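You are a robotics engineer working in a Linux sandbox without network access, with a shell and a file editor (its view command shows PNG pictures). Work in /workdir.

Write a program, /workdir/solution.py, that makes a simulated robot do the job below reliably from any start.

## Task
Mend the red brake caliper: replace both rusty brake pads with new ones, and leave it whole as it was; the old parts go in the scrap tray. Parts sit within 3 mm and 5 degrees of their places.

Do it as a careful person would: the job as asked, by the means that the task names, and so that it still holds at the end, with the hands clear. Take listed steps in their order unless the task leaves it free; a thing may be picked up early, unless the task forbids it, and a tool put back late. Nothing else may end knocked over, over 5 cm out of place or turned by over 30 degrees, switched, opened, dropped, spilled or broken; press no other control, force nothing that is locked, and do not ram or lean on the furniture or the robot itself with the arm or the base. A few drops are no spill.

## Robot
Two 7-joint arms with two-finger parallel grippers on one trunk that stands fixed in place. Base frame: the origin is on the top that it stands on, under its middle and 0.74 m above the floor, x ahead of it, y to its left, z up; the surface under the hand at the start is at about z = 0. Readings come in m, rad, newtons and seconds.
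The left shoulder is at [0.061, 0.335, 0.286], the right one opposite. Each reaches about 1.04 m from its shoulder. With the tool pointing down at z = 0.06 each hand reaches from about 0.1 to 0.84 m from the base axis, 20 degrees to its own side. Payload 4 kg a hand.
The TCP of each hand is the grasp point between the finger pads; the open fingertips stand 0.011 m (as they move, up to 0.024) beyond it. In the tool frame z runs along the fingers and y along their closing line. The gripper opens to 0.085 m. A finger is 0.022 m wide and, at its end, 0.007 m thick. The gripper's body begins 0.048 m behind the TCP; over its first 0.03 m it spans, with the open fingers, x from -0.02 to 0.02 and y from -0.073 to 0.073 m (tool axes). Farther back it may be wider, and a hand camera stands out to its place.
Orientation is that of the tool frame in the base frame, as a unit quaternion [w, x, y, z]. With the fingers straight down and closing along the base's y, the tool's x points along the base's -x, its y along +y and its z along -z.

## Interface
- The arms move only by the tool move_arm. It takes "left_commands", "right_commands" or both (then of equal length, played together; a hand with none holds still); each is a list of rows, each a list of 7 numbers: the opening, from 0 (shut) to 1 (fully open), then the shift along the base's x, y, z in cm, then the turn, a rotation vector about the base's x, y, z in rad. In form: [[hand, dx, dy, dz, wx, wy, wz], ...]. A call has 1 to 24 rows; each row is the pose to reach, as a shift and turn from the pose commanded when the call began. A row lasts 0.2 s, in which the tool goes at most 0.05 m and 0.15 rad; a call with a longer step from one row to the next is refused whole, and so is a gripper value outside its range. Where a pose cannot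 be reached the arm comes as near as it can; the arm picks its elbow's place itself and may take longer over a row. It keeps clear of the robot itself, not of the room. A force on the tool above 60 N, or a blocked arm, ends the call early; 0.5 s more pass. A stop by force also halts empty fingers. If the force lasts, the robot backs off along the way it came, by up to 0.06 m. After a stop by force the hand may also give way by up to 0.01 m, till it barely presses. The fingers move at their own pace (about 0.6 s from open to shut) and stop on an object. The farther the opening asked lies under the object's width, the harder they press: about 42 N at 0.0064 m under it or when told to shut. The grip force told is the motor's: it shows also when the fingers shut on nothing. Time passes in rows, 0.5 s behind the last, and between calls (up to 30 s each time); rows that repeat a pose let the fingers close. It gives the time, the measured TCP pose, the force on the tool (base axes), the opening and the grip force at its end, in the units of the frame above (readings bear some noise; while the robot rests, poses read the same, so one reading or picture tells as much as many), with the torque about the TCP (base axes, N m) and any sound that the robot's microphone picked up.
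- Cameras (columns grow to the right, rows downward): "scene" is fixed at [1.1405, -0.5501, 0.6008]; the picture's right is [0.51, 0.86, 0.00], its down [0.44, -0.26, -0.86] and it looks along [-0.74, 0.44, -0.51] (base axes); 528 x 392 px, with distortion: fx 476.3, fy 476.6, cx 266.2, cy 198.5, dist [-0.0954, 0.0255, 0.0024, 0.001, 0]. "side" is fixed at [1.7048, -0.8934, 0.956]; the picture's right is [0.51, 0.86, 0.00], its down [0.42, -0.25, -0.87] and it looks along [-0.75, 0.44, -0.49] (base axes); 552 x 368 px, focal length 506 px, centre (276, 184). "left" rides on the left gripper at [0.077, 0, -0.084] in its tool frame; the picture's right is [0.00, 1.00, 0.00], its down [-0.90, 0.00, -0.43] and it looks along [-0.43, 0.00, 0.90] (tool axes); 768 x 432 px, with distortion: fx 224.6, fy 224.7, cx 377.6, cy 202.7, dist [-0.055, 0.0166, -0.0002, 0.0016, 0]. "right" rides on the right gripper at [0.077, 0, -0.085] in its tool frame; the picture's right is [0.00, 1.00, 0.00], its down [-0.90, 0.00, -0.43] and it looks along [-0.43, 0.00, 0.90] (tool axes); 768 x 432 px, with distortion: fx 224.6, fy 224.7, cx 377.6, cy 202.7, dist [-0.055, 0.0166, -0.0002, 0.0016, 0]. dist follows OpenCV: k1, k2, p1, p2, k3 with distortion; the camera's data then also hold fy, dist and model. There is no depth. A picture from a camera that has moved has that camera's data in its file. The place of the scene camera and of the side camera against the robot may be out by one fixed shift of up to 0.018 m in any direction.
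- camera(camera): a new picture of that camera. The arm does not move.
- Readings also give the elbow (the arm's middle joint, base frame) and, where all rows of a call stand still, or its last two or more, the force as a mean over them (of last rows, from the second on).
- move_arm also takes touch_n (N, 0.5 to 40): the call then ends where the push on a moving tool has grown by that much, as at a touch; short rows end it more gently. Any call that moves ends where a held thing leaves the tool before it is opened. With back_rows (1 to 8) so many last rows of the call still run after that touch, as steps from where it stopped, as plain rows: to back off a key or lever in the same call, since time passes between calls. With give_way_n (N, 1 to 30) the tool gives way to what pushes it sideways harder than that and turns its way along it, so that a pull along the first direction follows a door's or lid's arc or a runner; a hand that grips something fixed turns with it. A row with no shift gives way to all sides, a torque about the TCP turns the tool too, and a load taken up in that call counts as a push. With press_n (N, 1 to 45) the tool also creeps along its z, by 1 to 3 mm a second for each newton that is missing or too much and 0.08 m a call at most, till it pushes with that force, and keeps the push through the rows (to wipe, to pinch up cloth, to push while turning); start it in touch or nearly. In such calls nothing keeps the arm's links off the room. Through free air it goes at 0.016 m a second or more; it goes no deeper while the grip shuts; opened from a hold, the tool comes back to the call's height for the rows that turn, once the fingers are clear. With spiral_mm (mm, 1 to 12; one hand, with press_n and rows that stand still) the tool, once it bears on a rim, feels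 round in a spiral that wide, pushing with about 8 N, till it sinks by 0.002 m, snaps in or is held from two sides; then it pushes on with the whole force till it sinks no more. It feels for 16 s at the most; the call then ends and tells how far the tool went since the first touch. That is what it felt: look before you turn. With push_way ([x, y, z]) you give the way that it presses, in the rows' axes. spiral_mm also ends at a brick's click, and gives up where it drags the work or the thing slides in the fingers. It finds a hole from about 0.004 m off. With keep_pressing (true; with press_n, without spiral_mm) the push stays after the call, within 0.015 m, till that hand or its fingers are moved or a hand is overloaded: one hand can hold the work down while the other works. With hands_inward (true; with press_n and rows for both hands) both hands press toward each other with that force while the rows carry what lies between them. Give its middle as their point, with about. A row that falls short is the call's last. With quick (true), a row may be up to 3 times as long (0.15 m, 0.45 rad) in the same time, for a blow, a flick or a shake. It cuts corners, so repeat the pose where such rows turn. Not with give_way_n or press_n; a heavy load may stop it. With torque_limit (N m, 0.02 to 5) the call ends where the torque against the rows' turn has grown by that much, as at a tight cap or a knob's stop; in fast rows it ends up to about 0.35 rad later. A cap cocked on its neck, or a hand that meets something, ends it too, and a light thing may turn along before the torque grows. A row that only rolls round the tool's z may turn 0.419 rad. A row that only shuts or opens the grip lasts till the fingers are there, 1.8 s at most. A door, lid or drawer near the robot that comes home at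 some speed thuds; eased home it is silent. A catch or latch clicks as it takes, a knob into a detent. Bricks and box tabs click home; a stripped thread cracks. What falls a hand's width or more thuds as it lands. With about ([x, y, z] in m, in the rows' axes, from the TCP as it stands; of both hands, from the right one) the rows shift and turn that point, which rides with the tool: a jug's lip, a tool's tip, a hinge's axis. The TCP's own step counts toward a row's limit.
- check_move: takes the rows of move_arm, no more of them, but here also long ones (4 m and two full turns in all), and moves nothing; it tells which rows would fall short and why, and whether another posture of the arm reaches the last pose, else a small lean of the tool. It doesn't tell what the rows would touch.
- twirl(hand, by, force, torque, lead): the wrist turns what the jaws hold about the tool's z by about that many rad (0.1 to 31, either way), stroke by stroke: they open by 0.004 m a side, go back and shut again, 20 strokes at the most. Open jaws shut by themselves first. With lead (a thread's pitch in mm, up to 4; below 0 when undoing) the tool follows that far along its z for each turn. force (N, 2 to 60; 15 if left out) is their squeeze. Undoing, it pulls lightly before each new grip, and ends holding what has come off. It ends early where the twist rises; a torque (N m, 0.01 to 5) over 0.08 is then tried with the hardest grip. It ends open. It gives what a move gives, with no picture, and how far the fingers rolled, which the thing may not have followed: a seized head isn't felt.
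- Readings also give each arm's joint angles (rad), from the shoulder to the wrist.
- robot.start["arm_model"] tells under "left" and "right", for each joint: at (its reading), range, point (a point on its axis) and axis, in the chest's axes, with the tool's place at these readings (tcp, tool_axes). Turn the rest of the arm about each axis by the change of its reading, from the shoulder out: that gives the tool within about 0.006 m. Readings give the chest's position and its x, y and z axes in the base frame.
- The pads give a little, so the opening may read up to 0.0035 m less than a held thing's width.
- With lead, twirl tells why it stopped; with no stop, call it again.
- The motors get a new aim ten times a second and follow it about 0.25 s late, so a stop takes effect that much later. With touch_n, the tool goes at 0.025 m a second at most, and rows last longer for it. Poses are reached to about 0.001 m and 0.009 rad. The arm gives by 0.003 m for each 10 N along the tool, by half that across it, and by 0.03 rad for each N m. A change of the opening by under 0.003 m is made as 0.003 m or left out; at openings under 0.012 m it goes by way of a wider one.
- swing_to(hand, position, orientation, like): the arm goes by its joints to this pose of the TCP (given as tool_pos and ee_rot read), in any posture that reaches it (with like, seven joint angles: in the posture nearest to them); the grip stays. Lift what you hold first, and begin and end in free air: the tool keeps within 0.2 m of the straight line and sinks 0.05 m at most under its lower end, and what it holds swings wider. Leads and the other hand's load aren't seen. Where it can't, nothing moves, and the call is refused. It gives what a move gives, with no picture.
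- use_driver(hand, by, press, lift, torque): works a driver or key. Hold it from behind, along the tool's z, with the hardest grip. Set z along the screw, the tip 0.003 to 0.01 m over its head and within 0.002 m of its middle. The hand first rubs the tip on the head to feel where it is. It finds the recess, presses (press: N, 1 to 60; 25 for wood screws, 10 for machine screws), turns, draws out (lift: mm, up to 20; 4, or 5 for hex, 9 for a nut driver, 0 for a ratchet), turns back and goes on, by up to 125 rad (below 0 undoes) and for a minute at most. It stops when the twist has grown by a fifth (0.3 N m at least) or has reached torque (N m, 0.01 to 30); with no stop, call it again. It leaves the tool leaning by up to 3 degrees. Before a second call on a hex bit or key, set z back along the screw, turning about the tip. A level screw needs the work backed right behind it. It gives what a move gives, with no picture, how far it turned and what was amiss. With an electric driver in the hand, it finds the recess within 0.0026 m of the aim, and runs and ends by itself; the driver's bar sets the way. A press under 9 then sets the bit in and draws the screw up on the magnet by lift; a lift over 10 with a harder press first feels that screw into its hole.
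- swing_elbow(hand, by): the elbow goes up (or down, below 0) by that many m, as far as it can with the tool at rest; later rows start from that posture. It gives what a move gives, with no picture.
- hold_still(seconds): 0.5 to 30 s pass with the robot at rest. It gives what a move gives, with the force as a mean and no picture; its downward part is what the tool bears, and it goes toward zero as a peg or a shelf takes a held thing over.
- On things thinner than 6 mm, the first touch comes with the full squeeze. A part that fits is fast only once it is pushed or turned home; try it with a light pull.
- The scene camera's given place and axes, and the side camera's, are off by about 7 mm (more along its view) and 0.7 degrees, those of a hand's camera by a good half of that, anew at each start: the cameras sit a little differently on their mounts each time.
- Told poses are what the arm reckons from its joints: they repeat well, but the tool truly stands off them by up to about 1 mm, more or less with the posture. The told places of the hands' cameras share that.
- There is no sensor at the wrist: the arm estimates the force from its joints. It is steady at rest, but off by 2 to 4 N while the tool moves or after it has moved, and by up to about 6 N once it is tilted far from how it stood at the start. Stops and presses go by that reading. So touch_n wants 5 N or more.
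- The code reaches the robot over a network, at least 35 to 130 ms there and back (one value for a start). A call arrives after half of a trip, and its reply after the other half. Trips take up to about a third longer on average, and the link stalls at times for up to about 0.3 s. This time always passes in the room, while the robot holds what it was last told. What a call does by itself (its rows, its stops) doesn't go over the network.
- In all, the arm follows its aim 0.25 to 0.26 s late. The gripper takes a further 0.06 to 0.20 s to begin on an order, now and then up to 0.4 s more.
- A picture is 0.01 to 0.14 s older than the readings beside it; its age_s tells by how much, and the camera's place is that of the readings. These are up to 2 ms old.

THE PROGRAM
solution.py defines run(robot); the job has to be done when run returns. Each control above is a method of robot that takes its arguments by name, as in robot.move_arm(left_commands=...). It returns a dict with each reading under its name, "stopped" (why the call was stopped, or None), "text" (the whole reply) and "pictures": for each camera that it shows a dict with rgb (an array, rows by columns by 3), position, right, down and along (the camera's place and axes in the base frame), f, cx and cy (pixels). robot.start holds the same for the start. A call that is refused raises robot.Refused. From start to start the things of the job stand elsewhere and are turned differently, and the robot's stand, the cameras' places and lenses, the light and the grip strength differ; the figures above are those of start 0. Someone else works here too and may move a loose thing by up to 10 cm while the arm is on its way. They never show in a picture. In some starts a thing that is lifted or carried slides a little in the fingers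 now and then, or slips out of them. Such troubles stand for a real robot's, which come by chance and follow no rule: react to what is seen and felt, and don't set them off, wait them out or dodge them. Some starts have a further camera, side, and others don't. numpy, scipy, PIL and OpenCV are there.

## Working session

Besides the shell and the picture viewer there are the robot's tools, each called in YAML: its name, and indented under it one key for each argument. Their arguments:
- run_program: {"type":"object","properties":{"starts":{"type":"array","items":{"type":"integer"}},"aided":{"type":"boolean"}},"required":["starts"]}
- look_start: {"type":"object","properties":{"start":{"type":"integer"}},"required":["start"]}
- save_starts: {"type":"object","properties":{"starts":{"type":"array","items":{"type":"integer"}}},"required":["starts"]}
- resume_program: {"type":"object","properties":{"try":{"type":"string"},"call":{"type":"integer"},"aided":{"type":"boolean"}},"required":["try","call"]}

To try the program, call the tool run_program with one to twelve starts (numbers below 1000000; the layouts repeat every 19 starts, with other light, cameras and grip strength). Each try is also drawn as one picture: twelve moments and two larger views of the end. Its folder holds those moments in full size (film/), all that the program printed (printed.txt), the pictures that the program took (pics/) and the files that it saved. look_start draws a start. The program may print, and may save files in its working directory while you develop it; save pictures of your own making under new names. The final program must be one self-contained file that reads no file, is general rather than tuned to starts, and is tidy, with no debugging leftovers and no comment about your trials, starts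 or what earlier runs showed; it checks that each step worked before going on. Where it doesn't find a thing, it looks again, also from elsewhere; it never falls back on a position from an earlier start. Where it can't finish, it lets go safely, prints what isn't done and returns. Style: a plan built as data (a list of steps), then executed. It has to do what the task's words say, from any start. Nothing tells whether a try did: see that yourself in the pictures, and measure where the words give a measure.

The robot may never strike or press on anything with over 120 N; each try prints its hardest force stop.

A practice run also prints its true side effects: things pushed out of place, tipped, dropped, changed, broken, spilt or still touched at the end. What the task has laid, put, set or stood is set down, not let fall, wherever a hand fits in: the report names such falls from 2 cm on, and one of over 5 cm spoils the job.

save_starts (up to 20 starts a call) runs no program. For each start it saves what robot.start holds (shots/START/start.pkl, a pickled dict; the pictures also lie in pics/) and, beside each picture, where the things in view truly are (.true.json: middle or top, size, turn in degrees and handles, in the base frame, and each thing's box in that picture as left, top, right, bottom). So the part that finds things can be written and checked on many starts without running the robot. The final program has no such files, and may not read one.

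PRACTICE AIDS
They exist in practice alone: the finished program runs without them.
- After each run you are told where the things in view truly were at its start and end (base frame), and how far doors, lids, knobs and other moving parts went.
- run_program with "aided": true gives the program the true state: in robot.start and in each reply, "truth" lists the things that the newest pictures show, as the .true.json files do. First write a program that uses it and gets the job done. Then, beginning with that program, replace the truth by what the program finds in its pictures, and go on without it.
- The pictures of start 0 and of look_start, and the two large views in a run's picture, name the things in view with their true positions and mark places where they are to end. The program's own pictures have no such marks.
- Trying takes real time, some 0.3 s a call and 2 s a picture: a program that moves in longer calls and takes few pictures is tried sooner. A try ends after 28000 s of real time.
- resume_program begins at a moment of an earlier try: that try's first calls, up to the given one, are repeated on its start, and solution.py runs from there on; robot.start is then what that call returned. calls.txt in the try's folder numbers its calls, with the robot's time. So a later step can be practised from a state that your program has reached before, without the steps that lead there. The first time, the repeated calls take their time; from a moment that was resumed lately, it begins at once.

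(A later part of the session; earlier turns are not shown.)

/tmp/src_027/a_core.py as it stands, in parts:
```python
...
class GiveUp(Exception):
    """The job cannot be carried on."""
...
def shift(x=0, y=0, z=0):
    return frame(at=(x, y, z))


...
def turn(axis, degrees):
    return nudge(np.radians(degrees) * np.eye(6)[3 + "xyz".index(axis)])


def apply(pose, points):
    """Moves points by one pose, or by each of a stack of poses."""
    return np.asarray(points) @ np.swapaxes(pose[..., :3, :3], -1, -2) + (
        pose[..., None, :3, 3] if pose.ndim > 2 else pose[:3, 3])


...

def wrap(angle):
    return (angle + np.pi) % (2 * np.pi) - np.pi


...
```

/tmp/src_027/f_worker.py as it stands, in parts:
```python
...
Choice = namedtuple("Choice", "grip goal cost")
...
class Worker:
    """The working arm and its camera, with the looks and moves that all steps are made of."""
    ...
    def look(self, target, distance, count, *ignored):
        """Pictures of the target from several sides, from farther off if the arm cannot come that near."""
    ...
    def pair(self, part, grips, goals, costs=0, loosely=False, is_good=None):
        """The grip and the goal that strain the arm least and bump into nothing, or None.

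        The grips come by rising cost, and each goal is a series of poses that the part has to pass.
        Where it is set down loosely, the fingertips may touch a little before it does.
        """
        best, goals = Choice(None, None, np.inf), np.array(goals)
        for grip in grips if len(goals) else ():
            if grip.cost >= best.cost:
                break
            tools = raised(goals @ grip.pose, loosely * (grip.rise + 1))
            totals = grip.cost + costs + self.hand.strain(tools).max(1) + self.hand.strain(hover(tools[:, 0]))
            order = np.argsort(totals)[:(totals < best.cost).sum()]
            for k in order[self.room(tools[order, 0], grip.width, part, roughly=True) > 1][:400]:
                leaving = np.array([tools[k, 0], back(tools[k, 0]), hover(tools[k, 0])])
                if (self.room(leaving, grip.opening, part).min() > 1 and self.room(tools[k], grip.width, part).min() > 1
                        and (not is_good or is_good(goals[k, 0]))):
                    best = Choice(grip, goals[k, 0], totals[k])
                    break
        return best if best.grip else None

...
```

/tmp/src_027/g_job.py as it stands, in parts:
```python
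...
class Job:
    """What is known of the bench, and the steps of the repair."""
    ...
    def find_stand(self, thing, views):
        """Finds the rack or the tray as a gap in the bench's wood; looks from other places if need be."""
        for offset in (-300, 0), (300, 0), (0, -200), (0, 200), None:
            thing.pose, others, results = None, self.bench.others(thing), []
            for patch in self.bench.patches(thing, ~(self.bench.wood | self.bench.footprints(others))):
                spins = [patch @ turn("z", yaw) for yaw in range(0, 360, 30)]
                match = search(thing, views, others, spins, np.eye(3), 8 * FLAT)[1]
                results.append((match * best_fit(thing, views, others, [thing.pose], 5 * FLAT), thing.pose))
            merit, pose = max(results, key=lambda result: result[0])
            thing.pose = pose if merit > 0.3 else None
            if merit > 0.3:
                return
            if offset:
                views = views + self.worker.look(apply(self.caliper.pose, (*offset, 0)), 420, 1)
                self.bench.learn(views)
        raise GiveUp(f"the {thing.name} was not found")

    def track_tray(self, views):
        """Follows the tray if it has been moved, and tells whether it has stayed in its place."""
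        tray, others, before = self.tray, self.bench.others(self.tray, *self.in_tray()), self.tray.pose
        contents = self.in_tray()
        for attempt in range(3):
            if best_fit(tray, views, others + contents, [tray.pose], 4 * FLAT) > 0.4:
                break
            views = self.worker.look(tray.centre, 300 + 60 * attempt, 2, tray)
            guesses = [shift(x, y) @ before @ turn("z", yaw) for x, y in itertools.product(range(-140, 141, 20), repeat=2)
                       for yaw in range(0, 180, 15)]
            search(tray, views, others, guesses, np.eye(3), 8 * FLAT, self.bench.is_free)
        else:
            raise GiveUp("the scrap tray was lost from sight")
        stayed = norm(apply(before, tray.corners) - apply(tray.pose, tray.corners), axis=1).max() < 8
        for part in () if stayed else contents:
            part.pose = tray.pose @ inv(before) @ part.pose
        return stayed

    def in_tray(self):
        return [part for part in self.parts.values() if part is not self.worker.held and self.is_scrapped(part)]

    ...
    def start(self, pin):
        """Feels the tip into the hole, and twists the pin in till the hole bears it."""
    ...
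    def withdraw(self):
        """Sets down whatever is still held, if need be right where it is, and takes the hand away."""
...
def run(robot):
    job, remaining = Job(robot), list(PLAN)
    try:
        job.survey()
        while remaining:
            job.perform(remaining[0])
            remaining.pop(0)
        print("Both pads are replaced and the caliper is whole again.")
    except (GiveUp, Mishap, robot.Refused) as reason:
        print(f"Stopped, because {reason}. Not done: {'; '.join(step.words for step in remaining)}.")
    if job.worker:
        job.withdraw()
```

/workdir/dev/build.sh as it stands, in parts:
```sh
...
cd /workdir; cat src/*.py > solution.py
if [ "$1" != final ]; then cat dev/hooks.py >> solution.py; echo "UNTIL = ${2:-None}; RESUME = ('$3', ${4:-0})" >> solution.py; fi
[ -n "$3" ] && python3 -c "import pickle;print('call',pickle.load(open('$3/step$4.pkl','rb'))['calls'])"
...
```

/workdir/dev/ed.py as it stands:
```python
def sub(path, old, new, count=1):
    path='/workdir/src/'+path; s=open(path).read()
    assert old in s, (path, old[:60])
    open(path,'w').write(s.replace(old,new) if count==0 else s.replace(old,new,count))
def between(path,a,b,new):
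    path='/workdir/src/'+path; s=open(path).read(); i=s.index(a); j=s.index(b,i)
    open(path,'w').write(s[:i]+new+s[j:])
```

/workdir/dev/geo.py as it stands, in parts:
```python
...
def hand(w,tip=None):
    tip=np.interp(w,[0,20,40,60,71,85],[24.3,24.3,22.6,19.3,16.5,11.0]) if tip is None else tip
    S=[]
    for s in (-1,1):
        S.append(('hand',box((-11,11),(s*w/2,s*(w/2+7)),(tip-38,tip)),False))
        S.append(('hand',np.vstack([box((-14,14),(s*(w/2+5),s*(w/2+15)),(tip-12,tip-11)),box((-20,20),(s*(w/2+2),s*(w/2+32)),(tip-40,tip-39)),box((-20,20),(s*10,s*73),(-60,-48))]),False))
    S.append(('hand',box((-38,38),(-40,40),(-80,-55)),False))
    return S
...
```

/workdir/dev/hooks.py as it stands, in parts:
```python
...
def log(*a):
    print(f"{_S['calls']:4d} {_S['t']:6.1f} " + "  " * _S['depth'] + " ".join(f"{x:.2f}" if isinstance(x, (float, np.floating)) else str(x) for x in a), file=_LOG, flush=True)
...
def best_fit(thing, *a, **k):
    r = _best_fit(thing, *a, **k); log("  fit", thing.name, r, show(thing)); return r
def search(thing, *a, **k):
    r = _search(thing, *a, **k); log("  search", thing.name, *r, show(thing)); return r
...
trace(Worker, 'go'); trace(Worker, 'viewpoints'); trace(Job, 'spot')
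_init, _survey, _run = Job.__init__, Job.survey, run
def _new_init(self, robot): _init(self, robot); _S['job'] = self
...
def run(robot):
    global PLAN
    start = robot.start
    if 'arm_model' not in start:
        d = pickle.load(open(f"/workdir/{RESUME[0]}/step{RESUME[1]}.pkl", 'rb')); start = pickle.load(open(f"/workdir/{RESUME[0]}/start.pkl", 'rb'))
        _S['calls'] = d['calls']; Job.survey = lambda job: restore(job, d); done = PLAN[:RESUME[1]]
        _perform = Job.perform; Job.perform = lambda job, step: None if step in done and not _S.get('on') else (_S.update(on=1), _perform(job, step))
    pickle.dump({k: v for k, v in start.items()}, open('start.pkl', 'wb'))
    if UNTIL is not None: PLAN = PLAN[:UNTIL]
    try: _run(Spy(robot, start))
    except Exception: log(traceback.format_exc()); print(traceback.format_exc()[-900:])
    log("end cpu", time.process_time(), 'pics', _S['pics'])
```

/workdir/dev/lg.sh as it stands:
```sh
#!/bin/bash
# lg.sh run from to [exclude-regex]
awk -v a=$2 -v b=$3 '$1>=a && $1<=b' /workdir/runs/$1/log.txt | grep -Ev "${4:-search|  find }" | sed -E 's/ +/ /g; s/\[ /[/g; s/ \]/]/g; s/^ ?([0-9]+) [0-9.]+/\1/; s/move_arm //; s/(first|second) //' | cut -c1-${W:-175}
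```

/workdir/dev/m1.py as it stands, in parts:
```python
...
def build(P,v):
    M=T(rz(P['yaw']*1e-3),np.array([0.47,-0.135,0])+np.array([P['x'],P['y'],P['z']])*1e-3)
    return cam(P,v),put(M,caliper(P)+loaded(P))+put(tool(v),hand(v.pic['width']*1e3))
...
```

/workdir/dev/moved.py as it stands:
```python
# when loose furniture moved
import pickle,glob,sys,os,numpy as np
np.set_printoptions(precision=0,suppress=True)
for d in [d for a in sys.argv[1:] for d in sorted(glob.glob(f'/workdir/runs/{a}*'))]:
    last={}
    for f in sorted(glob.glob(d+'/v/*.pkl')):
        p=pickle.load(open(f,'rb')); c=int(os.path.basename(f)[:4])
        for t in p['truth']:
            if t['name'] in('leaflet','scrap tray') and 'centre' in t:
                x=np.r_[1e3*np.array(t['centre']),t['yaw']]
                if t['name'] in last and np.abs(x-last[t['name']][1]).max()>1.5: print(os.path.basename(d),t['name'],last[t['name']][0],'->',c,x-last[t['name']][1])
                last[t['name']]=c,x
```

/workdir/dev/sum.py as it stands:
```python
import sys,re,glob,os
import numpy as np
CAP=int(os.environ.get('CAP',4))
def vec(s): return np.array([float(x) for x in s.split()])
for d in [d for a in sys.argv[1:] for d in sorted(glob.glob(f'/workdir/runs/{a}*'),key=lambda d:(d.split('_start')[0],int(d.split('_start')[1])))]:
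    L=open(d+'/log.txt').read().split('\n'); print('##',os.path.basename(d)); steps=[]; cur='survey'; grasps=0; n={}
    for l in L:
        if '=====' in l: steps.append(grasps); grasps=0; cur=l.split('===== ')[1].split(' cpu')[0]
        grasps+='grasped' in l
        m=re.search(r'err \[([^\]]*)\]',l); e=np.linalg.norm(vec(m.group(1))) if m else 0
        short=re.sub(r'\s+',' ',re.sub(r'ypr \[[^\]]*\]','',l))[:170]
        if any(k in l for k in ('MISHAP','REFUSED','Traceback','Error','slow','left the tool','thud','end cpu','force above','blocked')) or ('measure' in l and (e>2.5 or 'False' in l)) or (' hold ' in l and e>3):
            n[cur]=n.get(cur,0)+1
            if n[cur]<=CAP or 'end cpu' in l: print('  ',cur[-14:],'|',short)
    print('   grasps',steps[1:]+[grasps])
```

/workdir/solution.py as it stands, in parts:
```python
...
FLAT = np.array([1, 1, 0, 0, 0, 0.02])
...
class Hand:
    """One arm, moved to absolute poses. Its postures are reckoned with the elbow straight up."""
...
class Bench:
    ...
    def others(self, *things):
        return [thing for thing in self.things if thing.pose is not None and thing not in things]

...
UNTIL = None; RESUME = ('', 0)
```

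run_program:
  starts: [115,116,118,119,121,122,126,127,130,132]
  aided: true

```text
start 115: the program ran to its end; ended at 1646 s after 837 calls; force stops 0; side effects: none; picture: runs/027_start115/film.png
truly, at the start (base frame, m): new brake pad middle [0.145, 0.202, 0.036], turned -90.0 degrees; new brake pad middle [0.145, 0.138, 0.036], turned -90.0 degrees; cross spring middle [0.165, -0.07, 0.095], turned -90.0 degrees; pad pin middle [0.138, -0.072, 0.096], turned 178.0 degrees; pad pin middle [0.192, -0.072, 0.096], turned 178.0 degrees; pin clip middle [0.165, -0.029, 0.106], turned -90.0 degrees; rusty brake pad middle [0.165, -0.048, 0.072], turned -90.0 degrees; rusty brake pad middle [0.165, -0.092, 0.072], turned 90.0 degrees; scrap top [0.224, -0.352, 0.004], turned -105.0 degrees; leaflet middle [0.43, 0.022, 0.133], turned -89.0 degrees; scrap tray middle [0.224, -0.352, 0.015], turned -105.0 degrees
truly, at the end (base frame, m): new brake pad middle [0.165, -0.051, 0.072], turned -90.0 degrees; new brake pad middle [0.165, -0.089, 0.072], turned 90.0 degrees; cross spring middle [0.164, -0.07, 0.095], turned -90.0 degrees; pad pin middle [0.138, -0.072, 0.096], turned 0.0 degrees; pad pin middle [0.192, -0.071, 0.096], turned 179.0 degrees; pin clip middle [0.165, -0.029, 0.106], turned -90.0 degrees; rusty brake pad middle [0.23, -0.318, 0.008], turned -106.0 degrees; rusty brake pad middle [0.216, -0.387, 0.008], turned 168.0 degrees; scrap top [0.224, -0.352, 0.004], turned -105.0 degrees; leaflet middle [0.43, 0.022, 0.133], turned -89.0 degrees
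Both pads are replaced and the caliper is whole again.

start 116: the program ran to its end; ended at 1249 s after 646 calls; force stops 0; side effects: none; picture: runs/027_start116/film.png
truly, at the start (base frame, m): new brake pad middle [0.198, -0.155, 0.036], turned 0.0 degrees; new brake pad middle [0.262, -0.155, 0.036], turned 0.0 degrees; cross spring middle [0.47, -0.135, 0.095], turned 0.0 degrees; pad pin middle [0.472, -0.162, 0.096], turned -92.0 degrees; pad pin middle [0.472, -0.108, 0.096], turned -92.0 degrees; pin clip middle [0.429, -0.135, 0.106], turned 0.0 degrees; rusty brake pad middle [0.448, -0.135, 0.072], turned 0.0 degrees; rusty brake pad middle [0.492, -0.135, 0.072], turned 180.0 degrees; scrap top [0.692, -0.103, 0.004], turned 31.0 degrees; leaflet middle [0.515, 0.155, 0.133], turned -9.0 degrees; scrap tray middle [0.692, -0.103, 0.015], turned 31.0 degrees
truly, at the end (base frame, m): new brake pad middle [0.489, -0.136, 0.072], turned -180.0 degrees; new brake pad middle [0.452, -0.136, 0.072], turned 0.0 degrees; cross spring middle [0.47, -0.135, 0.095], turned 0.0 degrees; pad pin middle [0.472, -0.162, 0.096], turned -87.0 degrees; pad pin middle [0.472, -0.108, 0.096], turned 90.0 degrees; pin clip middle [0.429, -0.135, 0.106], turned 0.0 degrees; rusty brake pad middle [0.667, -0.131, 0.008], turned 158.0 degrees; rusty brake pad middle [0.726, -0.082, 0.008], turned -15.0 degrees; scrap top [0.692, -0.103, 0.004], turned 31.0 degrees; leaflet middle [0.515, 0.155, 0.133], turned -9.0 degrees; scrap tray middle [0.692, -0.103, 0.015], turned 31.0 degrees
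Both pads are replaced and the caliper is whole again.

start 118: the program ran to its end; ended at 1176 s after 585 calls; force stops 0; side effects: none; picture: runs/027_start118/film.png
truly, at the start (base frame, m): new brake pad middle [0.198, -0.155, 0.036], turned 0.0 degrees; new brake pad middle [0.262, -0.155, 0.036], turned 0.0 degrees; cross spring middle [0.47, -0.135, 0.095], turned 0.0 degrees; pad pin middle [0.472, -0.162, 0.096], turned -92.0 degrees; pad pin middle [0.472, -0.108, 0.096], turned -92.0 degrees; pin clip middle [0.429, -0.135, 0.106], turned 0.0 degrees; rusty brake pad middle [0.448, -0.135, 0.072], turned 0.0 degrees; rusty brake pad middle [0.492, -0.135, 0.072], turned 180.0 degrees; scrap top [0.699, -0.152, 0.004], turned 28.0 degrees; leaflet middle [0.419, 0.154, 0.133], turned 17.0 degrees; scrap tray middle [0.699, -0.152, 0.015], turned 28.0 degrees
truly, at the end (base frame, m): new brake pad middle [0.489, -0.136, 0.072], turned -180.0 degrees; new brake pad middle [0.451, -0.135, 0.072], turned 0.0 degrees; cross spring middle [0.47, -0.135, 0.095], turned 0.0 degrees; pad pin middle [0.471, -0.162, 0.096], turned 90.0 degrees; pad pin middle [0.472, -0.108, 0.096], turned 90.0 degrees; pin clip middle [0.429, -0.135, 0.106], turned 0.0 degrees; rusty brake pad middle [0.735, -0.119, 0.008], turned 19.0 degrees; rusty brake pad middle [0.683, -0.188, 0.008], turned 158.0 degrees; scrap top [0.699, -0.152, 0.004], turned 28.0 degrees; leaflet middle [0.419, 0.154, 0.133], turned 17.0 degrees; scrap tray middle [0.699, -0.152, 0.015], turned 28.0 degrees
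Both pads are replaced and the caliper is whole again.

start 119: the program ran to its end; ended at 1392 s after 695 calls; force stops 0; side effects: none; picture: runs/027_start119/film.png
truly, at the start (base frame, m): new brake pad middle [0.198, -0.155, 0.036], turned 0.0 degrees; new brake pad middle [0.262, -0.155, 0.036], turned 0.0 degrees; cross spring middle [0.47, -0.135, 0.095], turned 0.0 degrees; pad pin middle [0.472, -0.162, 0.096], turned -92.0 degrees; pad pin middle [0.472, -0.108, 0.096], turned -92.0 degrees; pin clip middle [0.429, -0.135, 0.106], turned 0.0 degrees; rusty brake pad middle [0.448, -0.135, 0.072], turned 0.0 degrees; rusty brake pad middle [0.492, -0.135, 0.072], turned 180.0 degrees; scrap top [0.727, -0.183, 0.004], turned 33.0 degrees; leaflet middle [0.47, 0.13, 0.133], turned -8.0 degrees; scrap tray middle [0.727, -0.183, 0.015], turned 33.0 degrees
truly, at the end (base frame, m): new brake pad middle [0.488, -0.135, 0.072], turned -180.0 degrees; new brake pad middle [0.451, -0.136, 0.072], turned 0.0 degrees; cross spring middle [0.47, -0.135, 0.095], turned 0.0 degrees; pad pin middle [0.471, -0.162, 0.096], turned -90.0 degrees; pad pin middle [0.472, -0.108, 0.096], turned -90.0 degrees; pin clip middle [0.429, -0.135, 0.106], turned 0.0 degrees; rusty brake pad middle [0.759, -0.148, 0.008], turned -115.0 degrees; rusty brake pad middle [0.707, -0.198, 0.008], turned 19.0 degrees; scrap top [0.727, -0.183, 0.004], turned 33.0 degrees; leaflet middle [0.47, 0.13, 0.133], turned -8.0 degrees
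Both pads are replaced and the caliper is whole again.

start 121: the program ran to its end; ended at 1120 s after 570 calls; force stops 0; side effects: none; picture: runs/027_start121/film.png
truly, at the start (base frame, m): new brake pad middle [0.198, -0.155, 0.036], turned 0.0 degrees; new brake pad middle [0.262, -0.155, 0.036], turned 0.0 degrees; cross spring middle [0.47, -0.135, 0.095], turned 0.0 degrees; pad pin middle [0.472, -0.162, 0.096], turned -92.0 degrees; pad pin middle [0.472, -0.108, 0.096], turned -92.0 degrees; pin clip middle [0.429, -0.135, 0.106], turned 0.0 degrees; rusty brake pad middle [0.448, -0.135, 0.072], turned 0.0 degrees; rusty brake pad middle [0.492, -0.135, 0.072], turned 180.0 degrees; scrap top [0.785, -0.157, 0.004], turned -2.0 degrees; leaflet middle [0.521, 0.155, 0.133], turned 6.0 degrees; scrap tray middle [0.785, -0.157, 0.015], turned -2.0 degrees
truly, at the end (base frame, m): new brake pad middle [0.489, -0.135, 0.072], turned -180.0 degrees; new brake pad middle [0.451, -0.135, 0.072], turned 0.0 degrees; cross spring middle [0.47, -0.135, 0.095], turned 0.0 degrees; pad pin middle [0.472, -0.162, 0.096], turned 88.0 degrees; pad pin middle [0.472, -0.108, 0.096], turned 90.0 degrees; pin clip middle [0.429, -0.135, 0.106], turned 1.0 degrees; rusty brake pad middle [0.829, -0.172, 0.008], turned 171.0 degrees; rusty brake pad middle [0.756, -0.149, 0.008], turned 80.0 degrees; scrap top [0.785, -0.157, 0.004], turned -2.0 degrees; leaflet middle [0.521, 0.155, 0.133], turned 6.0 degrees
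Both pads are replaced and the caliper is whole again.

start 122: the program ran to its end; ended at 1385 s after 765 calls; force stops 0; side effects: none; picture: runs/027_start122/film.png
truly, at the start (base frame, m): new brake pad middle [0.802, 0.155, 0.036], turned 180.0 degrees; new brake pad middle [0.738, 0.155, 0.036], turned 180.0 degrees; cross spring middle [0.53, 0.135, 0.095], turned 180.0 degrees; pad pin middle [0.528, 0.162, 0.096], turned 88.0 degrees; pad pin middle [0.528, 0.108, 0.096], turned 88.0 degrees; pin clip middle [0.571, 0.135, 0.106], turned 180.0 degrees; rusty brake pad middle [0.552, 0.135, 0.072], turned 180.0 degrees; rusty brake pad middle [0.508, 0.135, 0.072], turned 0.0 degrees; scrap top [0.292, 0.253, 0.004], turned -170.0 degrees; leaflet middle [0.605, -0.166, 0.133], turned -166.0 degrees; scrap tray middle [0.292, 0.253, 0.015], turned -170.0 degrees
truly, at the end (base frame, m): new brake pad middle [0.549, 0.134, 0.072], turned -180.0 degrees; new brake pad middle [0.511, 0.134, 0.072], turned 0.0 degrees; cross spring middle [0.53, 0.135, 0.095], turned -180.0 degrees; pad pin middle [0.527, 0.162, 0.096], turned -92.0 degrees; pad pin middle [0.528, 0.108, 0.096], turned -92.0 degrees; pin clip middle [0.571, 0.135, 0.106], turned -179.0 degrees; rusty brake pad middle [0.254, 0.234, 0.009], turned 11.0 degrees; rusty brake pad middle [0.32, 0.264, 0.008], turned 111.0 degrees; scrap top [0.292, 0.253, 0.004], turned -170.0 degrees; scrap tray middle [0.292, 0.253, 0.015], turned -170.0 degrees; leaflet middle [0.605, -0.166, 0.133], turned -166.0 degrees
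Both pads are replaced and the caliper is whole again.

start 126: the program ran to its end; ended at 1181 s after 618 calls; force stops 0; side effects: none; picture: runs/027_start126/film.png
truly, at the start (base frame, m): new brake pad middle [0.802, 0.155, 0.036], turned 180.0 degrees; new brake pad middle [0.738, 0.155, 0.036], turned 180.0 degrees; cross spring middle [0.53, 0.135, 0.095], turned 180.0 degrees; pad pin middle [0.528, 0.162, 0.096], turned 88.0 degrees; pad pin middle [0.528, 0.108, 0.096], turned 88.0 degrees; pin clip middle [0.571, 0.135, 0.106], turned 180.0 degrees; rusty brake pad middle [0.552, 0.135, 0.072], turned 180.0 degrees; rusty brake pad middle [0.508, 0.135, 0.072], turned 0.0 degrees; scrap top [0.258, 0.23, 0.004], turned -176.0 degrees; leaflet middle [0.556, -0.139, 0.133], turned 177.0 degrees; scrap tray middle [0.258, 0.23, 0.015], turned -176.0 degrees
truly, at the end (base frame, m): new brake pad middle [0.549, 0.136, 0.072], turned -180.0 degrees; new brake pad middle [0.511, 0.135, 0.072], turned 0.0 degrees; cross spring middle [0.53, 0.135, 0.095], turned -180.0 degrees; pad pin middle [0.528, 0.162, 0.096], turned 90.0 degrees; pad pin middle [0.528, 0.108, 0.096], turned -89.0 degrees; pin clip middle [0.571, 0.135, 0.106], turned 180.0 degrees; rusty brake pad middle [0.214, 0.214, 0.008], turned -164.0 degrees; rusty brake pad middle [0.288, 0.235, 0.008], turned 21.0 degrees; scrap top [0.258, 0.23, 0.004], turned -176.0 degrees; scrap tray middle [0.258, 0.23, 0.015], turned -176.0 degrees; leaflet middle [0.556, -0.139, 0.133], turned 177.0 degrees
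Both pads are replaced and the caliper is whole again.

start 127: the program ran to its end; ended at 1252 s after 668 calls; force stops 0; side effects: none; picture: runs/027_start127/film.png
truly, at the start (base frame, m): new brake pad middle [0.198, -0.155, 0.036], turned 0.0 degrees; new brake pad middle [0.262, -0.155, 0.036], turned 0.0 degrees; cross spring middle [0.47, -0.135, 0.095], turned 0.0 degrees; pad pin middle [0.472, -0.162, 0.096], turned -92.0 degrees; pad pin middle [0.472, -0.108, 0.096], turned -92.0 degrees; pin clip middle [0.429, -0.135, 0.106], turned 0.0 degrees; rusty brake pad middle [0.448, -0.135, 0.072], turned 0.0 degrees; rusty brake pad middle [0.492, -0.135, 0.072], turned 180.0 degrees; scrap top [0.738, -0.131, 0.004], turned -14.0 degrees; leaflet middle [0.474, 0.102, 0.133], turned 1.0 degrees; scrap tray middle [0.738, -0.131, 0.015], turned -14.0 degrees
truly, at the end (base frame, m): new brake pad middle [0.489, -0.135, 0.072], turned -180.0 degrees; new brake pad middle [0.452, -0.135, 0.072], turned 0.0 degrees; cross spring middle [0.47, -0.135, 0.095], turned 0.0 degrees; pad pin middle [0.472, -0.162, 0.096], turned -88.0 degrees; pad pin middle [0.472, -0.108, 0.096], turned 89.0 degrees; pin clip middle [0.429, -0.135, 0.106], turned 0.0 degrees; rusty brake pad middle [0.705, -0.137, 0.008], turned -10.0 degrees; rusty brake pad middle [0.772, -0.138, 0.008], turned -7.0 degrees; scrap top [0.738, -0.131, 0.004], turned -14.0 degrees; leaflet middle [0.474, 0.102, 0.133], turned 1.0 degrees
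Both pads are replaced and the caliper is whole again.

start 130: the program ran to its end; ended at 1208 s after 641 calls; force stops 0; side effects: none; picture: runs/027_start130/film.png
truly, at the start (base frame, m): new brake pad middle [0.802, 0.155, 0.036], turned 180.0 degrees; new brake pad middle [0.738, 0.155, 0.036], turned 180.0 degrees; cross spring middle [0.53, 0.135, 0.095], turned 180.0 degrees; pad pin middle [0.528, 0.162, 0.096], turned 88.0 degrees; pad pin middle [0.528, 0.108, 0.096], turned 88.0 degrees; pin clip middle [0.571, 0.135, 0.106], turned 180.0 degrees; rusty brake pad middle [0.552, 0.135, 0.072], turned 180.0 degrees; rusty brake pad middle [0.508, 0.135, 0.072], turned 0.0 degrees; scrap top [0.308, 0.218, 0.004], turned -164.0 degrees; leaflet middle [0.453, -0.174, 0.133], turned -168.0 degrees; scrap tray middle [0.308, 0.218, 0.015], turned -164.0 degrees
truly, at the end (base frame, m): new brake pad middle [0.549, 0.135, 0.072], turned -180.0 degrees; new brake pad middle [0.511, 0.135, 0.072], turned 0.0 degrees; cross spring middle [0.53, 0.134, 0.095], turned -180.0 degrees; pad pin middle [0.528, 0.162, 0.096], turned -90.0 degrees; pad pin middle [0.528, 0.108, 0.096], turned -89.0 degrees; pin clip middle [0.571, 0.135, 0.106], turned -180.0 degrees; rusty brake pad middle [0.273, 0.195, 0.011], turned 15.0 degrees; rusty brake pad middle [0.336, 0.228, 0.008], turned 34.0 degrees; scrap top [0.308, 0.218, 0.004], turned -164.0 degrees; scrap tray middle [0.308, 0.218, 0.015], turned -164.0 degrees; leaflet middle [0.453, -0.174, 0.133], turned -168.0 degrees
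Both pads are replaced and the caliper is whole again.

start 132: the program ran to its end; ended at 736 s after 390 calls; force stops 0; side effects: bc worn right is still touched; picture: runs/027_start132/film.png
truly, at the start (base frame, m): new brake pad middle [0.802, 0.155, 0.036], turned 180.0 degrees; new brake pad middle [0.738, 0.155, 0.036], turned 180.0 degrees; cross spring middle [0.53, 0.135, 0.095], turned 180.0 degrees; pad pin middle [0.528, 0.162, 0.096], turned 88.0 degrees; pad pin middle [0.528, 0.108, 0.096], turned 88.0 degrees; pin clip middle [0.571, 0.135, 0.106], turned 180.0 degrees; rusty brake pad middle [0.552, 0.135, 0.072], turned 180.0 degrees; rusty brake pad middle [0.508, 0.135, 0.072], turned 0.0 degrees; scrap top [0.256, 0.256, 0.004], turned -154.0 degrees; leaflet middle [0.452, -0.143, 0.133], turned -169.0 degrees; scrap tray middle [0.256, 0.256, 0.015], turned -154.0 degrees
truly, at the end (base frame, m): new brake pad middle [0.802, 0.155, 0.036], turned 180.0 degrees; new brake pad middle [0.738, 0.155, 0.036], turned 180.0 degrees; cross spring middle [0.28, 0.101, 0.012], turned 75.0 degrees; pad pin middle [0.382, 0.141, 0.004], turned -23.0 degrees; pad pin middle [0.661, 0.142, 0.004], turned -8.0 degrees; pin clip middle [0.679, 0.301, 0.003], turned 1.0 degrees; rusty brake pad middle [0.55, 0.135, 0.072], turned 176.0 degrees; rusty brake pad middle [0.237, 0.204, 0.177], turned -15.0 degrees; scrap top [0.256, 0.256, 0.004], turned -154.0 degrees; scrap tray middle [0.256, 0.256, 0.015], turned -154.0 degrees; leaflet middle [0.452, -0.143, 0.133], turned -169.0 degrees
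_n)(p))
                                                                                  ~~~~~~~~~~~~~~^^^
  File "solution.py", line 1686, in g
    try: r = f(self, *a, **k)
             ~^^^^^^^^^^^^^^^
  File "solution.py", line 1452, in scrap
    choice = worker.choose(pad, pad.grips, goals, costs, True)
  File "solution.py", line 1686, in g
    try: r = f(self, *a, **k)
             ~^^^^^^^^^^^^^^^
  File "solution.py", line 1126, in choose
    return self.pair(part, [self.grip] if self.held else self.reachable(part, part.pose, grips), *goals)
           ~~~~~~~~~^^^^^^^^^^^^^^^^^^^^^^^^^^^^^^^^^^^^^^^^^^^^^^^^^^^^^^^^^^^^^^^^^^^^^^^^^^^^^^^^^^^^
  File "solution.py", line 1114, in pair
    totals = grip.cost + costs + self.hand.strain(tools).max(1) + self.hand.strain(hover(tools[:, 0]))
             ~~~~~~~~~~^~~~~~~
TypeError: unsupported operand type(s) for +: 'int' and 'list'
```

```bash
cd /workdir && python3 dev/sum.py 027 | grep -v "measure .* True" | cut -c1-190; python3 dev/moved.py 027; dev/lg.sh 027_start132 355 392 'xxx' | grep -v "^ \|Traceback" | head -40
```

```text
## 027_start115
   ap the clip on |  837 1646.0 end cpu 82.31 pics 98
   grasps [1, 3, 3, 1, 1, 1, 1, 2, 1, 2, 2, 1]
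## 027_start116
   ap the clip on |  646 1249.2 end cpu 65.01 pics 81
   grasps [1, 2, 3, 1, 1, 1, 1, 1, 1, 1, 1, 1]
## 027_start118
   ap the clip on |  585 1176.3 end cpu 66.20 pics 78
   grasps [1, 2, 2, 1, 1, 1, 1, 1, 1, 1, 1, 1]
## 027_start119
   the second pin |  150 319.2 ! move_arm [ 555.2 -104.5 115.9] [0. 0.1 0.7] stopped in row 3 (right hand): the held thing left the tool; the commanded pose is now the measured one
   the second pin |  150 319.2 MISHAP in twist the second pin slipped out of the fingers
   ap the clip on |  695 1391.5 end cpu 72.35 pics 91
   grasps [1, 2, 4, 1, 1, 1, 2, 1, 1, 1, 1, 1]
## 027_start121
   ap the clip on |  570 1119.8 end cpu 65.20 pics 78
   grasps [1, 2, 2, 1, 1, 1, 1, 1, 1, 1, 1, 1]
## 027_start122
   ap the clip on |  765 1385.4 end cpu 68.38 pics 83
   grasps [1, 3, 3, 1, 1, 1, 1, 2, 1, 1, 1, 1]
## 027_start126
   ap the clip on |  618 1180.6 end cpu 63.16 pics 81
   grasps [1, 3, 2, 1, 1, 1, 1, 2, 1, 1, 1, 1]
## 027_start127
   ap the clip on |  668 1252.3 end cpu 63.26 pics 83
   grasps [1, 3, 3, 1, 1, 1, 2, 1, 1, 1, 1, 1]
## 027_start130
   ap the clip on |  641 1208.5 end cpu 68.05 pics 81
   grasps [1, 2, 3, 1, 1, 1, 1, 2, 1, 1, 1, 1]
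## 027_start132
    the first pin |  86 193.1 ! move_arm [440.7 156.7 110.4] [ 0. -0.4 0.3] stopped in row 5 (left hand): the held thing left the tool; the commanded pose is now the measured one
    the first pin |  86 193.1 MISHAP in twist the first pin slipped out of the fingers
    first old pad |  390 736.2 Traceback (most recent call last):
    first old pad | TypeError: unsupported operand type(s) for +: 'int' and 'list'
    first old pad |  390 736.2 end cpu 44.02 pics 54
   grasps [1, 5, 4, 1, 1]
359 ! [279.3 99.4 34.4] [-0.9 0.1 2.9] touch 6
361 ! [279.5 99.2 34.4] [-1.2 -0.5 2.3] touch 6
361 release spring [279.5 99.6 11.4] ypr [75. -0.1 0.2] [-1.2 -0.5 2.3]
363 find spring
367 search spring 0.57 0.96 [279.9 100.8 10.3] ypr [75. 0.6 -0.2] err [-0.1 -0.2 -1.7] true yaw 75.0 tilt 0
367 fit spring 0.94 [279.5 100.8 10.6] ypr [75.1 0.8 -1.] err [-0.5 -0.2 -1.4] true yaw 75.0 tilt 0
367 search spring 0.56 0.95 [279.7 100.5 11.4] ypr [75.3 0. -0.] err [-0.3 -0.5 -0.6] true yaw 75.0 tilt 0
367 fit spring 0.92 [279.7 100.7 11.4] ypr [75. 0. -0.] err [-0.3 -0.3 -0.6] true yaw 75.0 tilt 0
367 search spring 0.55 0.95 [279.7 100.7 11.4] ypr [75. 0. -0.] err [-0.3 -0.3 -0.6] true yaw 75.0 tilt 0
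367 judge 2.18
367 measure spring True [279.7 100.7 11.4] ypr [75. 0. -0.] err [-0.3 -0.3 -0.6] true yaw 75.0 tilt 0
367 ===== scrap the old pad cpu 40.61 pics 48
367 find old pad
372 search old pad 0.26 0.71 [507.1 135.2 73.2] ypr [-0.8 0.8 -0.2] seat [-0.9 0.9 0.8] err [-0.9 0.2 1.2] true yaw 0.0 tilt 0
372 fit old pad 0.76 [507.2 134.8 72.4] ypr [0. 0.2 0.2] seat [-0.4 0.6 -0.1] err [-0.8 -0.2 0.4] true yaw 0.0 tilt 0
372 search old pad 0.22 0.67 [507.5 134.3 72.5] ypr [0. 0. 0.] seat [0. 0. 0.] err [-0.5 -0.7 0.5] true yaw 0.0 tilt 0
372 judge 1.20
372 measure old pad True [507.5 134.3 72.5] ypr [0. 0. 0.] seat [0. 0. 0.] err [-0.5 -0.7 0.5] true yaw 0.0 tilt 0
374 fit scrap tray 0.64 [250.9 253.3 15.] ypr [-154.2 0. 0.] err [-5.1 -2.7 0.] true yaw -154.0 tilt 0
374 choose grip [4. 0. 57.] [0. 0. -10.] w 8 cost 0.00 goal [258.6 306.4 14.] tool z [-3.1 6.4 -7.1] q [-0.7 0.8 0. 2. 0.3 1.1 1.7]
382 grasped old pad [507.9 135. 97.3] w 8.00 q [-0.1 0.7 -0.5 1.6 0.4 0.9 0.8]
385 fit scrap tray 0.39 [250.6 253.7 15.] ypr [-154.4 0. 0.] err [-5.4 -2.3 0.] true yaw -154.0 tilt 0
390 search scrap tray 0.40 0.81 [257.1 255.7 15.] ypr [23.1 0. 0.] err [1.1 -0.3 0.] true yaw -154.0 tilt 0
390 fit scrap tray 0.96 [255.8 255.5 15.] ypr [25.7 0. 0.] err [-0.2 -0.5 0.] true yaw -154.0 tilt 0
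390 end cpu 44.02 pics 54
```

```bash
cd /workdir && for f in runs/02[2-7]_*/log.txt; do awk -v f=$f '/grasped/{g=$0} /left the tool/{gsub(/ +/," ",g); s=$0; gsub(/ +/," ",s); print substr(f,6,13), substr(g,1,62), "->", substr(s,1,60)}' $f; done
```

```text
024_start11/l  350 683.7 grasped first new pad [ 198. -150.2 60.4] w 14.90 q ->  351 686.8 ! move_arm [ 197.6 -150.3 127.6] [-1.2 0.1 1. ] s
024_start11/l  394 763.8 grasped first new pad [656.9 40.1 56.2] w 14.90 q [ ->  502 898.3 ! move_arm [ 344.3 -287.1 114.1] [-0.7 0.2 2.2] s
024_start3/lo  426 843.9 grasped second new pad [ 261.8 -154.7 61.5] w 15.20 ->  527 964.7 ! move_arm [296.3 -59.8 111.5] [-0.4 -2.2 3.2] st
024_start3/lo  626 1151.2 grasped second new pad [ 263.4 -279. 23.2] w 75.90 ->  627 1153.3 ! move_arm [ 262.8 -279.6 65.4] [ 1.7 -2.5 0.9] 
024_start6/lo  39 98.5 grasped clip [577.7 134.3 132.2] w 20.10 q [-0.3 1. 0 ->  41 105.4 ! move_arm [670. 132.8 78.2] [0.9 0.3 0.3] stopped
024_start6/lo  536 966.6 grasped first pin [517.4 279.9 26.1] w 6.00 q [-0.1 ->  574 1019.6 ! move_arm [476.6 167.6 121.1] [-1.9 2.3 2.6] st
025_start11/l  288 540.5 grasped first old pad [ 491.9 -134.7 97.2] w 8.10 q ->  289 541.9 ! move_arm [ 491.9 -134.7 122.5] [0. 0. 0.2] stop
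025_start3/lo  505 990.5 grasped first pin [ 460.9 -280.1 26.4] w 5.90 q [ 0 ->  520 1012.9 ! move_arm [ 555.8 -157.6 117.8] [-0.3 -0.5 -0.2
025_start8/lo  69 167.9 grasped first pin [476.6 162.1 113.3] w 10.90 q [-0. ->  94 206.7 ! move_arm [440.8 158.6 109.7] [-2. -0.4 0.7] stop
026_start8/lo  64 152.7 grasped first pin [476.3 162.2 113. ] w 10.90 q [-0. ->  87 188.0 ! move_arm [440. 162.1 110. ] [-0.7 1.6 0. ] stopp
027_start119/  130 286.9 grasped second pin [ 523. -108.1 112.1] w 10.90 q [ ->  150 319.2 ! move_arm [ 555.2 -104.5 115.9] [0. 0.1 0.7] sto
027_start132/  67 163.7 grasped first pin [476.9 161.3 112.9] w 10.80 q [-0. ->  86 193.1 ! move_arm [440.7 156.7 110.4] [ 0. -0.4 0.3] stop
```

```bash
cd /workdir && python3 - <<'E'
exec(open('/workdir/dev/ed.py').read())
sub('f_worker.py','''        best, goals = Choice(None, None, np.inf), np.array(goals)''','''        best, goals, costs = Choice(None, None, np.inf), np.array(goals), np.array(costs)''')
between('g_job.py','    def track_tray(self','    def in_tray(self','''    def track_tray(self, views):
        """Follows the tray if it has been moved, and tells whether it has stayed in its place."""
        tray, before, contents = self.tray, self.tray.pose, self.in_tray()
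        for attempt in range(4):
            if attempt:
                views = self.worker.look(apply(before, tray.middle), 260 + 50 * attempt, 2, tray)
                guesses = [shift(x, y) @ before @ turn("z", yaw) for x, y in itertools.product(range(-140, 141, 20), repeat=2)
                           for yaw in range(-75, 76, 15)]
                search(tray, views, self.bench.others(tray, *contents), guesses, np.eye(3), 8 * FLAT, self.bench.is_free)
            if best_fit(tray, views, self.bench.others(tray), scatter(tray.pose), 4 * FLAT) > 0.45:
                break
        else:
            raise GiveUp("the scrap tray was lost from sight")
        stayed = norm(apply(before, tray.corners) - apply(tray.pose, tray.corners), axis=1).max() < 10
        for part in () if stayed else contents:
            part.pose = tray.pose @ inv(before) @ part.pose
        return stayed

''')
sub('g_job.py','best_fit(thing, views, others, [thing.pose], 5 * FLAT)','best_fit(thing, views, others, scatter(thing.pose), 5 * FLAT)')
sub('a_core.py','''def wrap(angle):''','''def scatter(pose):
    """The pose, and four more a little to its sides."""
    return [pose @ shift(*step) for step in ((0, 0), (5, 0), (-5, 0), (0, 5), (0, -5))]


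def wrap(angle):''')
sub('g_job.py','''        print(f"Stopped, because {reason}. Not done: {'; '.join(step.words for step in remaining)}.")
    if job.worker:
        job.withdraw()''','''        print(f"Stopped, because {reason}. Not done: {'; '.join(step.words for step in remaining)}.")
    finally:
        if job.worker:
            job.withdraw()''')
s=open('/workdir/dev/hooks.py').read()
s=s.replace('''_init, _survey, _run = Job.__init__''','''import sys
_LINES = set()
def _line(code, n):
    if code.co_filename.endswith('solution.py'): _LINES.add(n)
    return sys.monitoring.DISABLE
try:
    sys.monitoring.use_tool_id(3, 'cov'); sys.monitoring.register_callback(3, sys.monitoring.events.LINE, _line); sys.monitoring.set_events(3, sys.monitoring.events.LINE)
except Exception as e: log('no coverage', e)
_play, _lift = Hand.play, Worker.lift
def lift(w):
    r = _S['rng']; _S['drop'] = None
    if r.random() < DROPS and _S.get('drops', 0) < 6 and w.held.name != _S.get('dropped'):
        _S['drop'] = r.uniform(15, 68) if r.random() < 0.5 else r.uniform(75, 220); _S['from'] = w.hand.pose[:3, 3]; _S['what'] = w.held
    return _lift(w)
def play(hand, poses, **o):
    w = _S['job'] and _S['job'].worker
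    if w and w.hand is hand and w.held and _S.get('drop') is not None and w.held is _S['what']:
        far = [k for k, p in enumerate(poses) if norm(p[:3, 3] - _S['from']) > _S['drop']]
        if far:
            if not _play(hand, poses[:far[0] + 1], **o): return False
            _S['drop'] = None; _S['drops'] = _S.get('drops', 0) + 1; _S['dropped'] = w.held.name; log('INJECTED DROP', w.held.name, hand.pose[:3, 3])
            hand.opening = min(w.grip.width + 10, 85); _play(hand, [hand.aim] * 5); hand.opening = 0; _play(hand, [hand.aim])
            hand.stopped = 'injected'; hand.text += ' left the tool'; return False
    if not (w and w.held): _S['drop'] = None
    return _play(hand, poses, **o)
Hand.play, Worker.lift = play, lift
_init, _survey, _run = Job.__init__''')
s=s.replace('''    if UNTIL is not None''','''    _S['rng'] = np.random.default_rng(int(start['pictures']['scene']['rgb'].astype(int).sum()) + SEED)
    if UNTIL is not None''')
s=s.replace('''    log("end cpu"''','''    pickle.dump(_LINES, open('lines.pkl', 'wb'))
    log("end cpu"''')
open('/workdir/dev/hooks.py','w').write(s)
s=open('/workdir/dev/build.sh').read()
s=s.replace('''echo "UNTIL =''','''echo "DROPS = ${DROPS:-0}; SEED = ${SEED:-0}; UNTIL =''')
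open('/workdir/dev/build.sh','w').write(s)
E
cat dev/sum.py; DROPS=0.3 dev/build.sh dev; tail -1 solution.py; mkdir -p dev/builds; cp solution.py dev/builds/028.py; timeout 300 python3 -u dev/mock.py q 5 6
```

```text
import sys,re,glob,os
import numpy as np
CAP=int(os.environ.get('CAP',4))
def vec(s): return np.array([float(x) for x in s.split()])
for d in [d for a in sys.argv[1:] for d in sorted(glob.glob(f'/workdir/runs/{a}*'),key=lambda d:(d.split('_start')[0],int(d.split('_start')[1])))]:
    L=open(d+'/log.txt').read().split('\n'); print('##',os.path.basename(d)); steps=[]; cur='survey'; grasps=0; n={}
    for l in L:
        if '=====' in l: steps.append(grasps); grasps=0; cur=l.split('===== ')[1].split(' cpu')[0]
        grasps+='grasped' in l
        m=re.search(r'err \[([^\]]*)\]',l); e=np.linalg.norm(vec(m.group(1))) if m else 0
        short=re.sub(r'\s+',' ',re.sub(r'ypr \[[^\]]*\]','',l))[:170]
        if any(k in l for k in ('MISHAP','REFUSED','Traceback','Error','slow','left the tool','thud','end cpu','force above','blocked')) or ('measure' in l and (e>2.5 or 'False' in l)) or (' hold ' in l and e>3):
            n[cur]=n.get(cur,0)+1
            if n[cur]<=CAP or 'end cpu' in l: print('  ',cur[-14:],'|',short)
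    print('   grasps',steps[1:]+[grasps])
DROPS = 0.3; SEED = 0; UNTIL = None; RESUME = ('', 0)
start 5 rows 2812 cpu 7
   none
start 6 rows 2835 cpu 11
```

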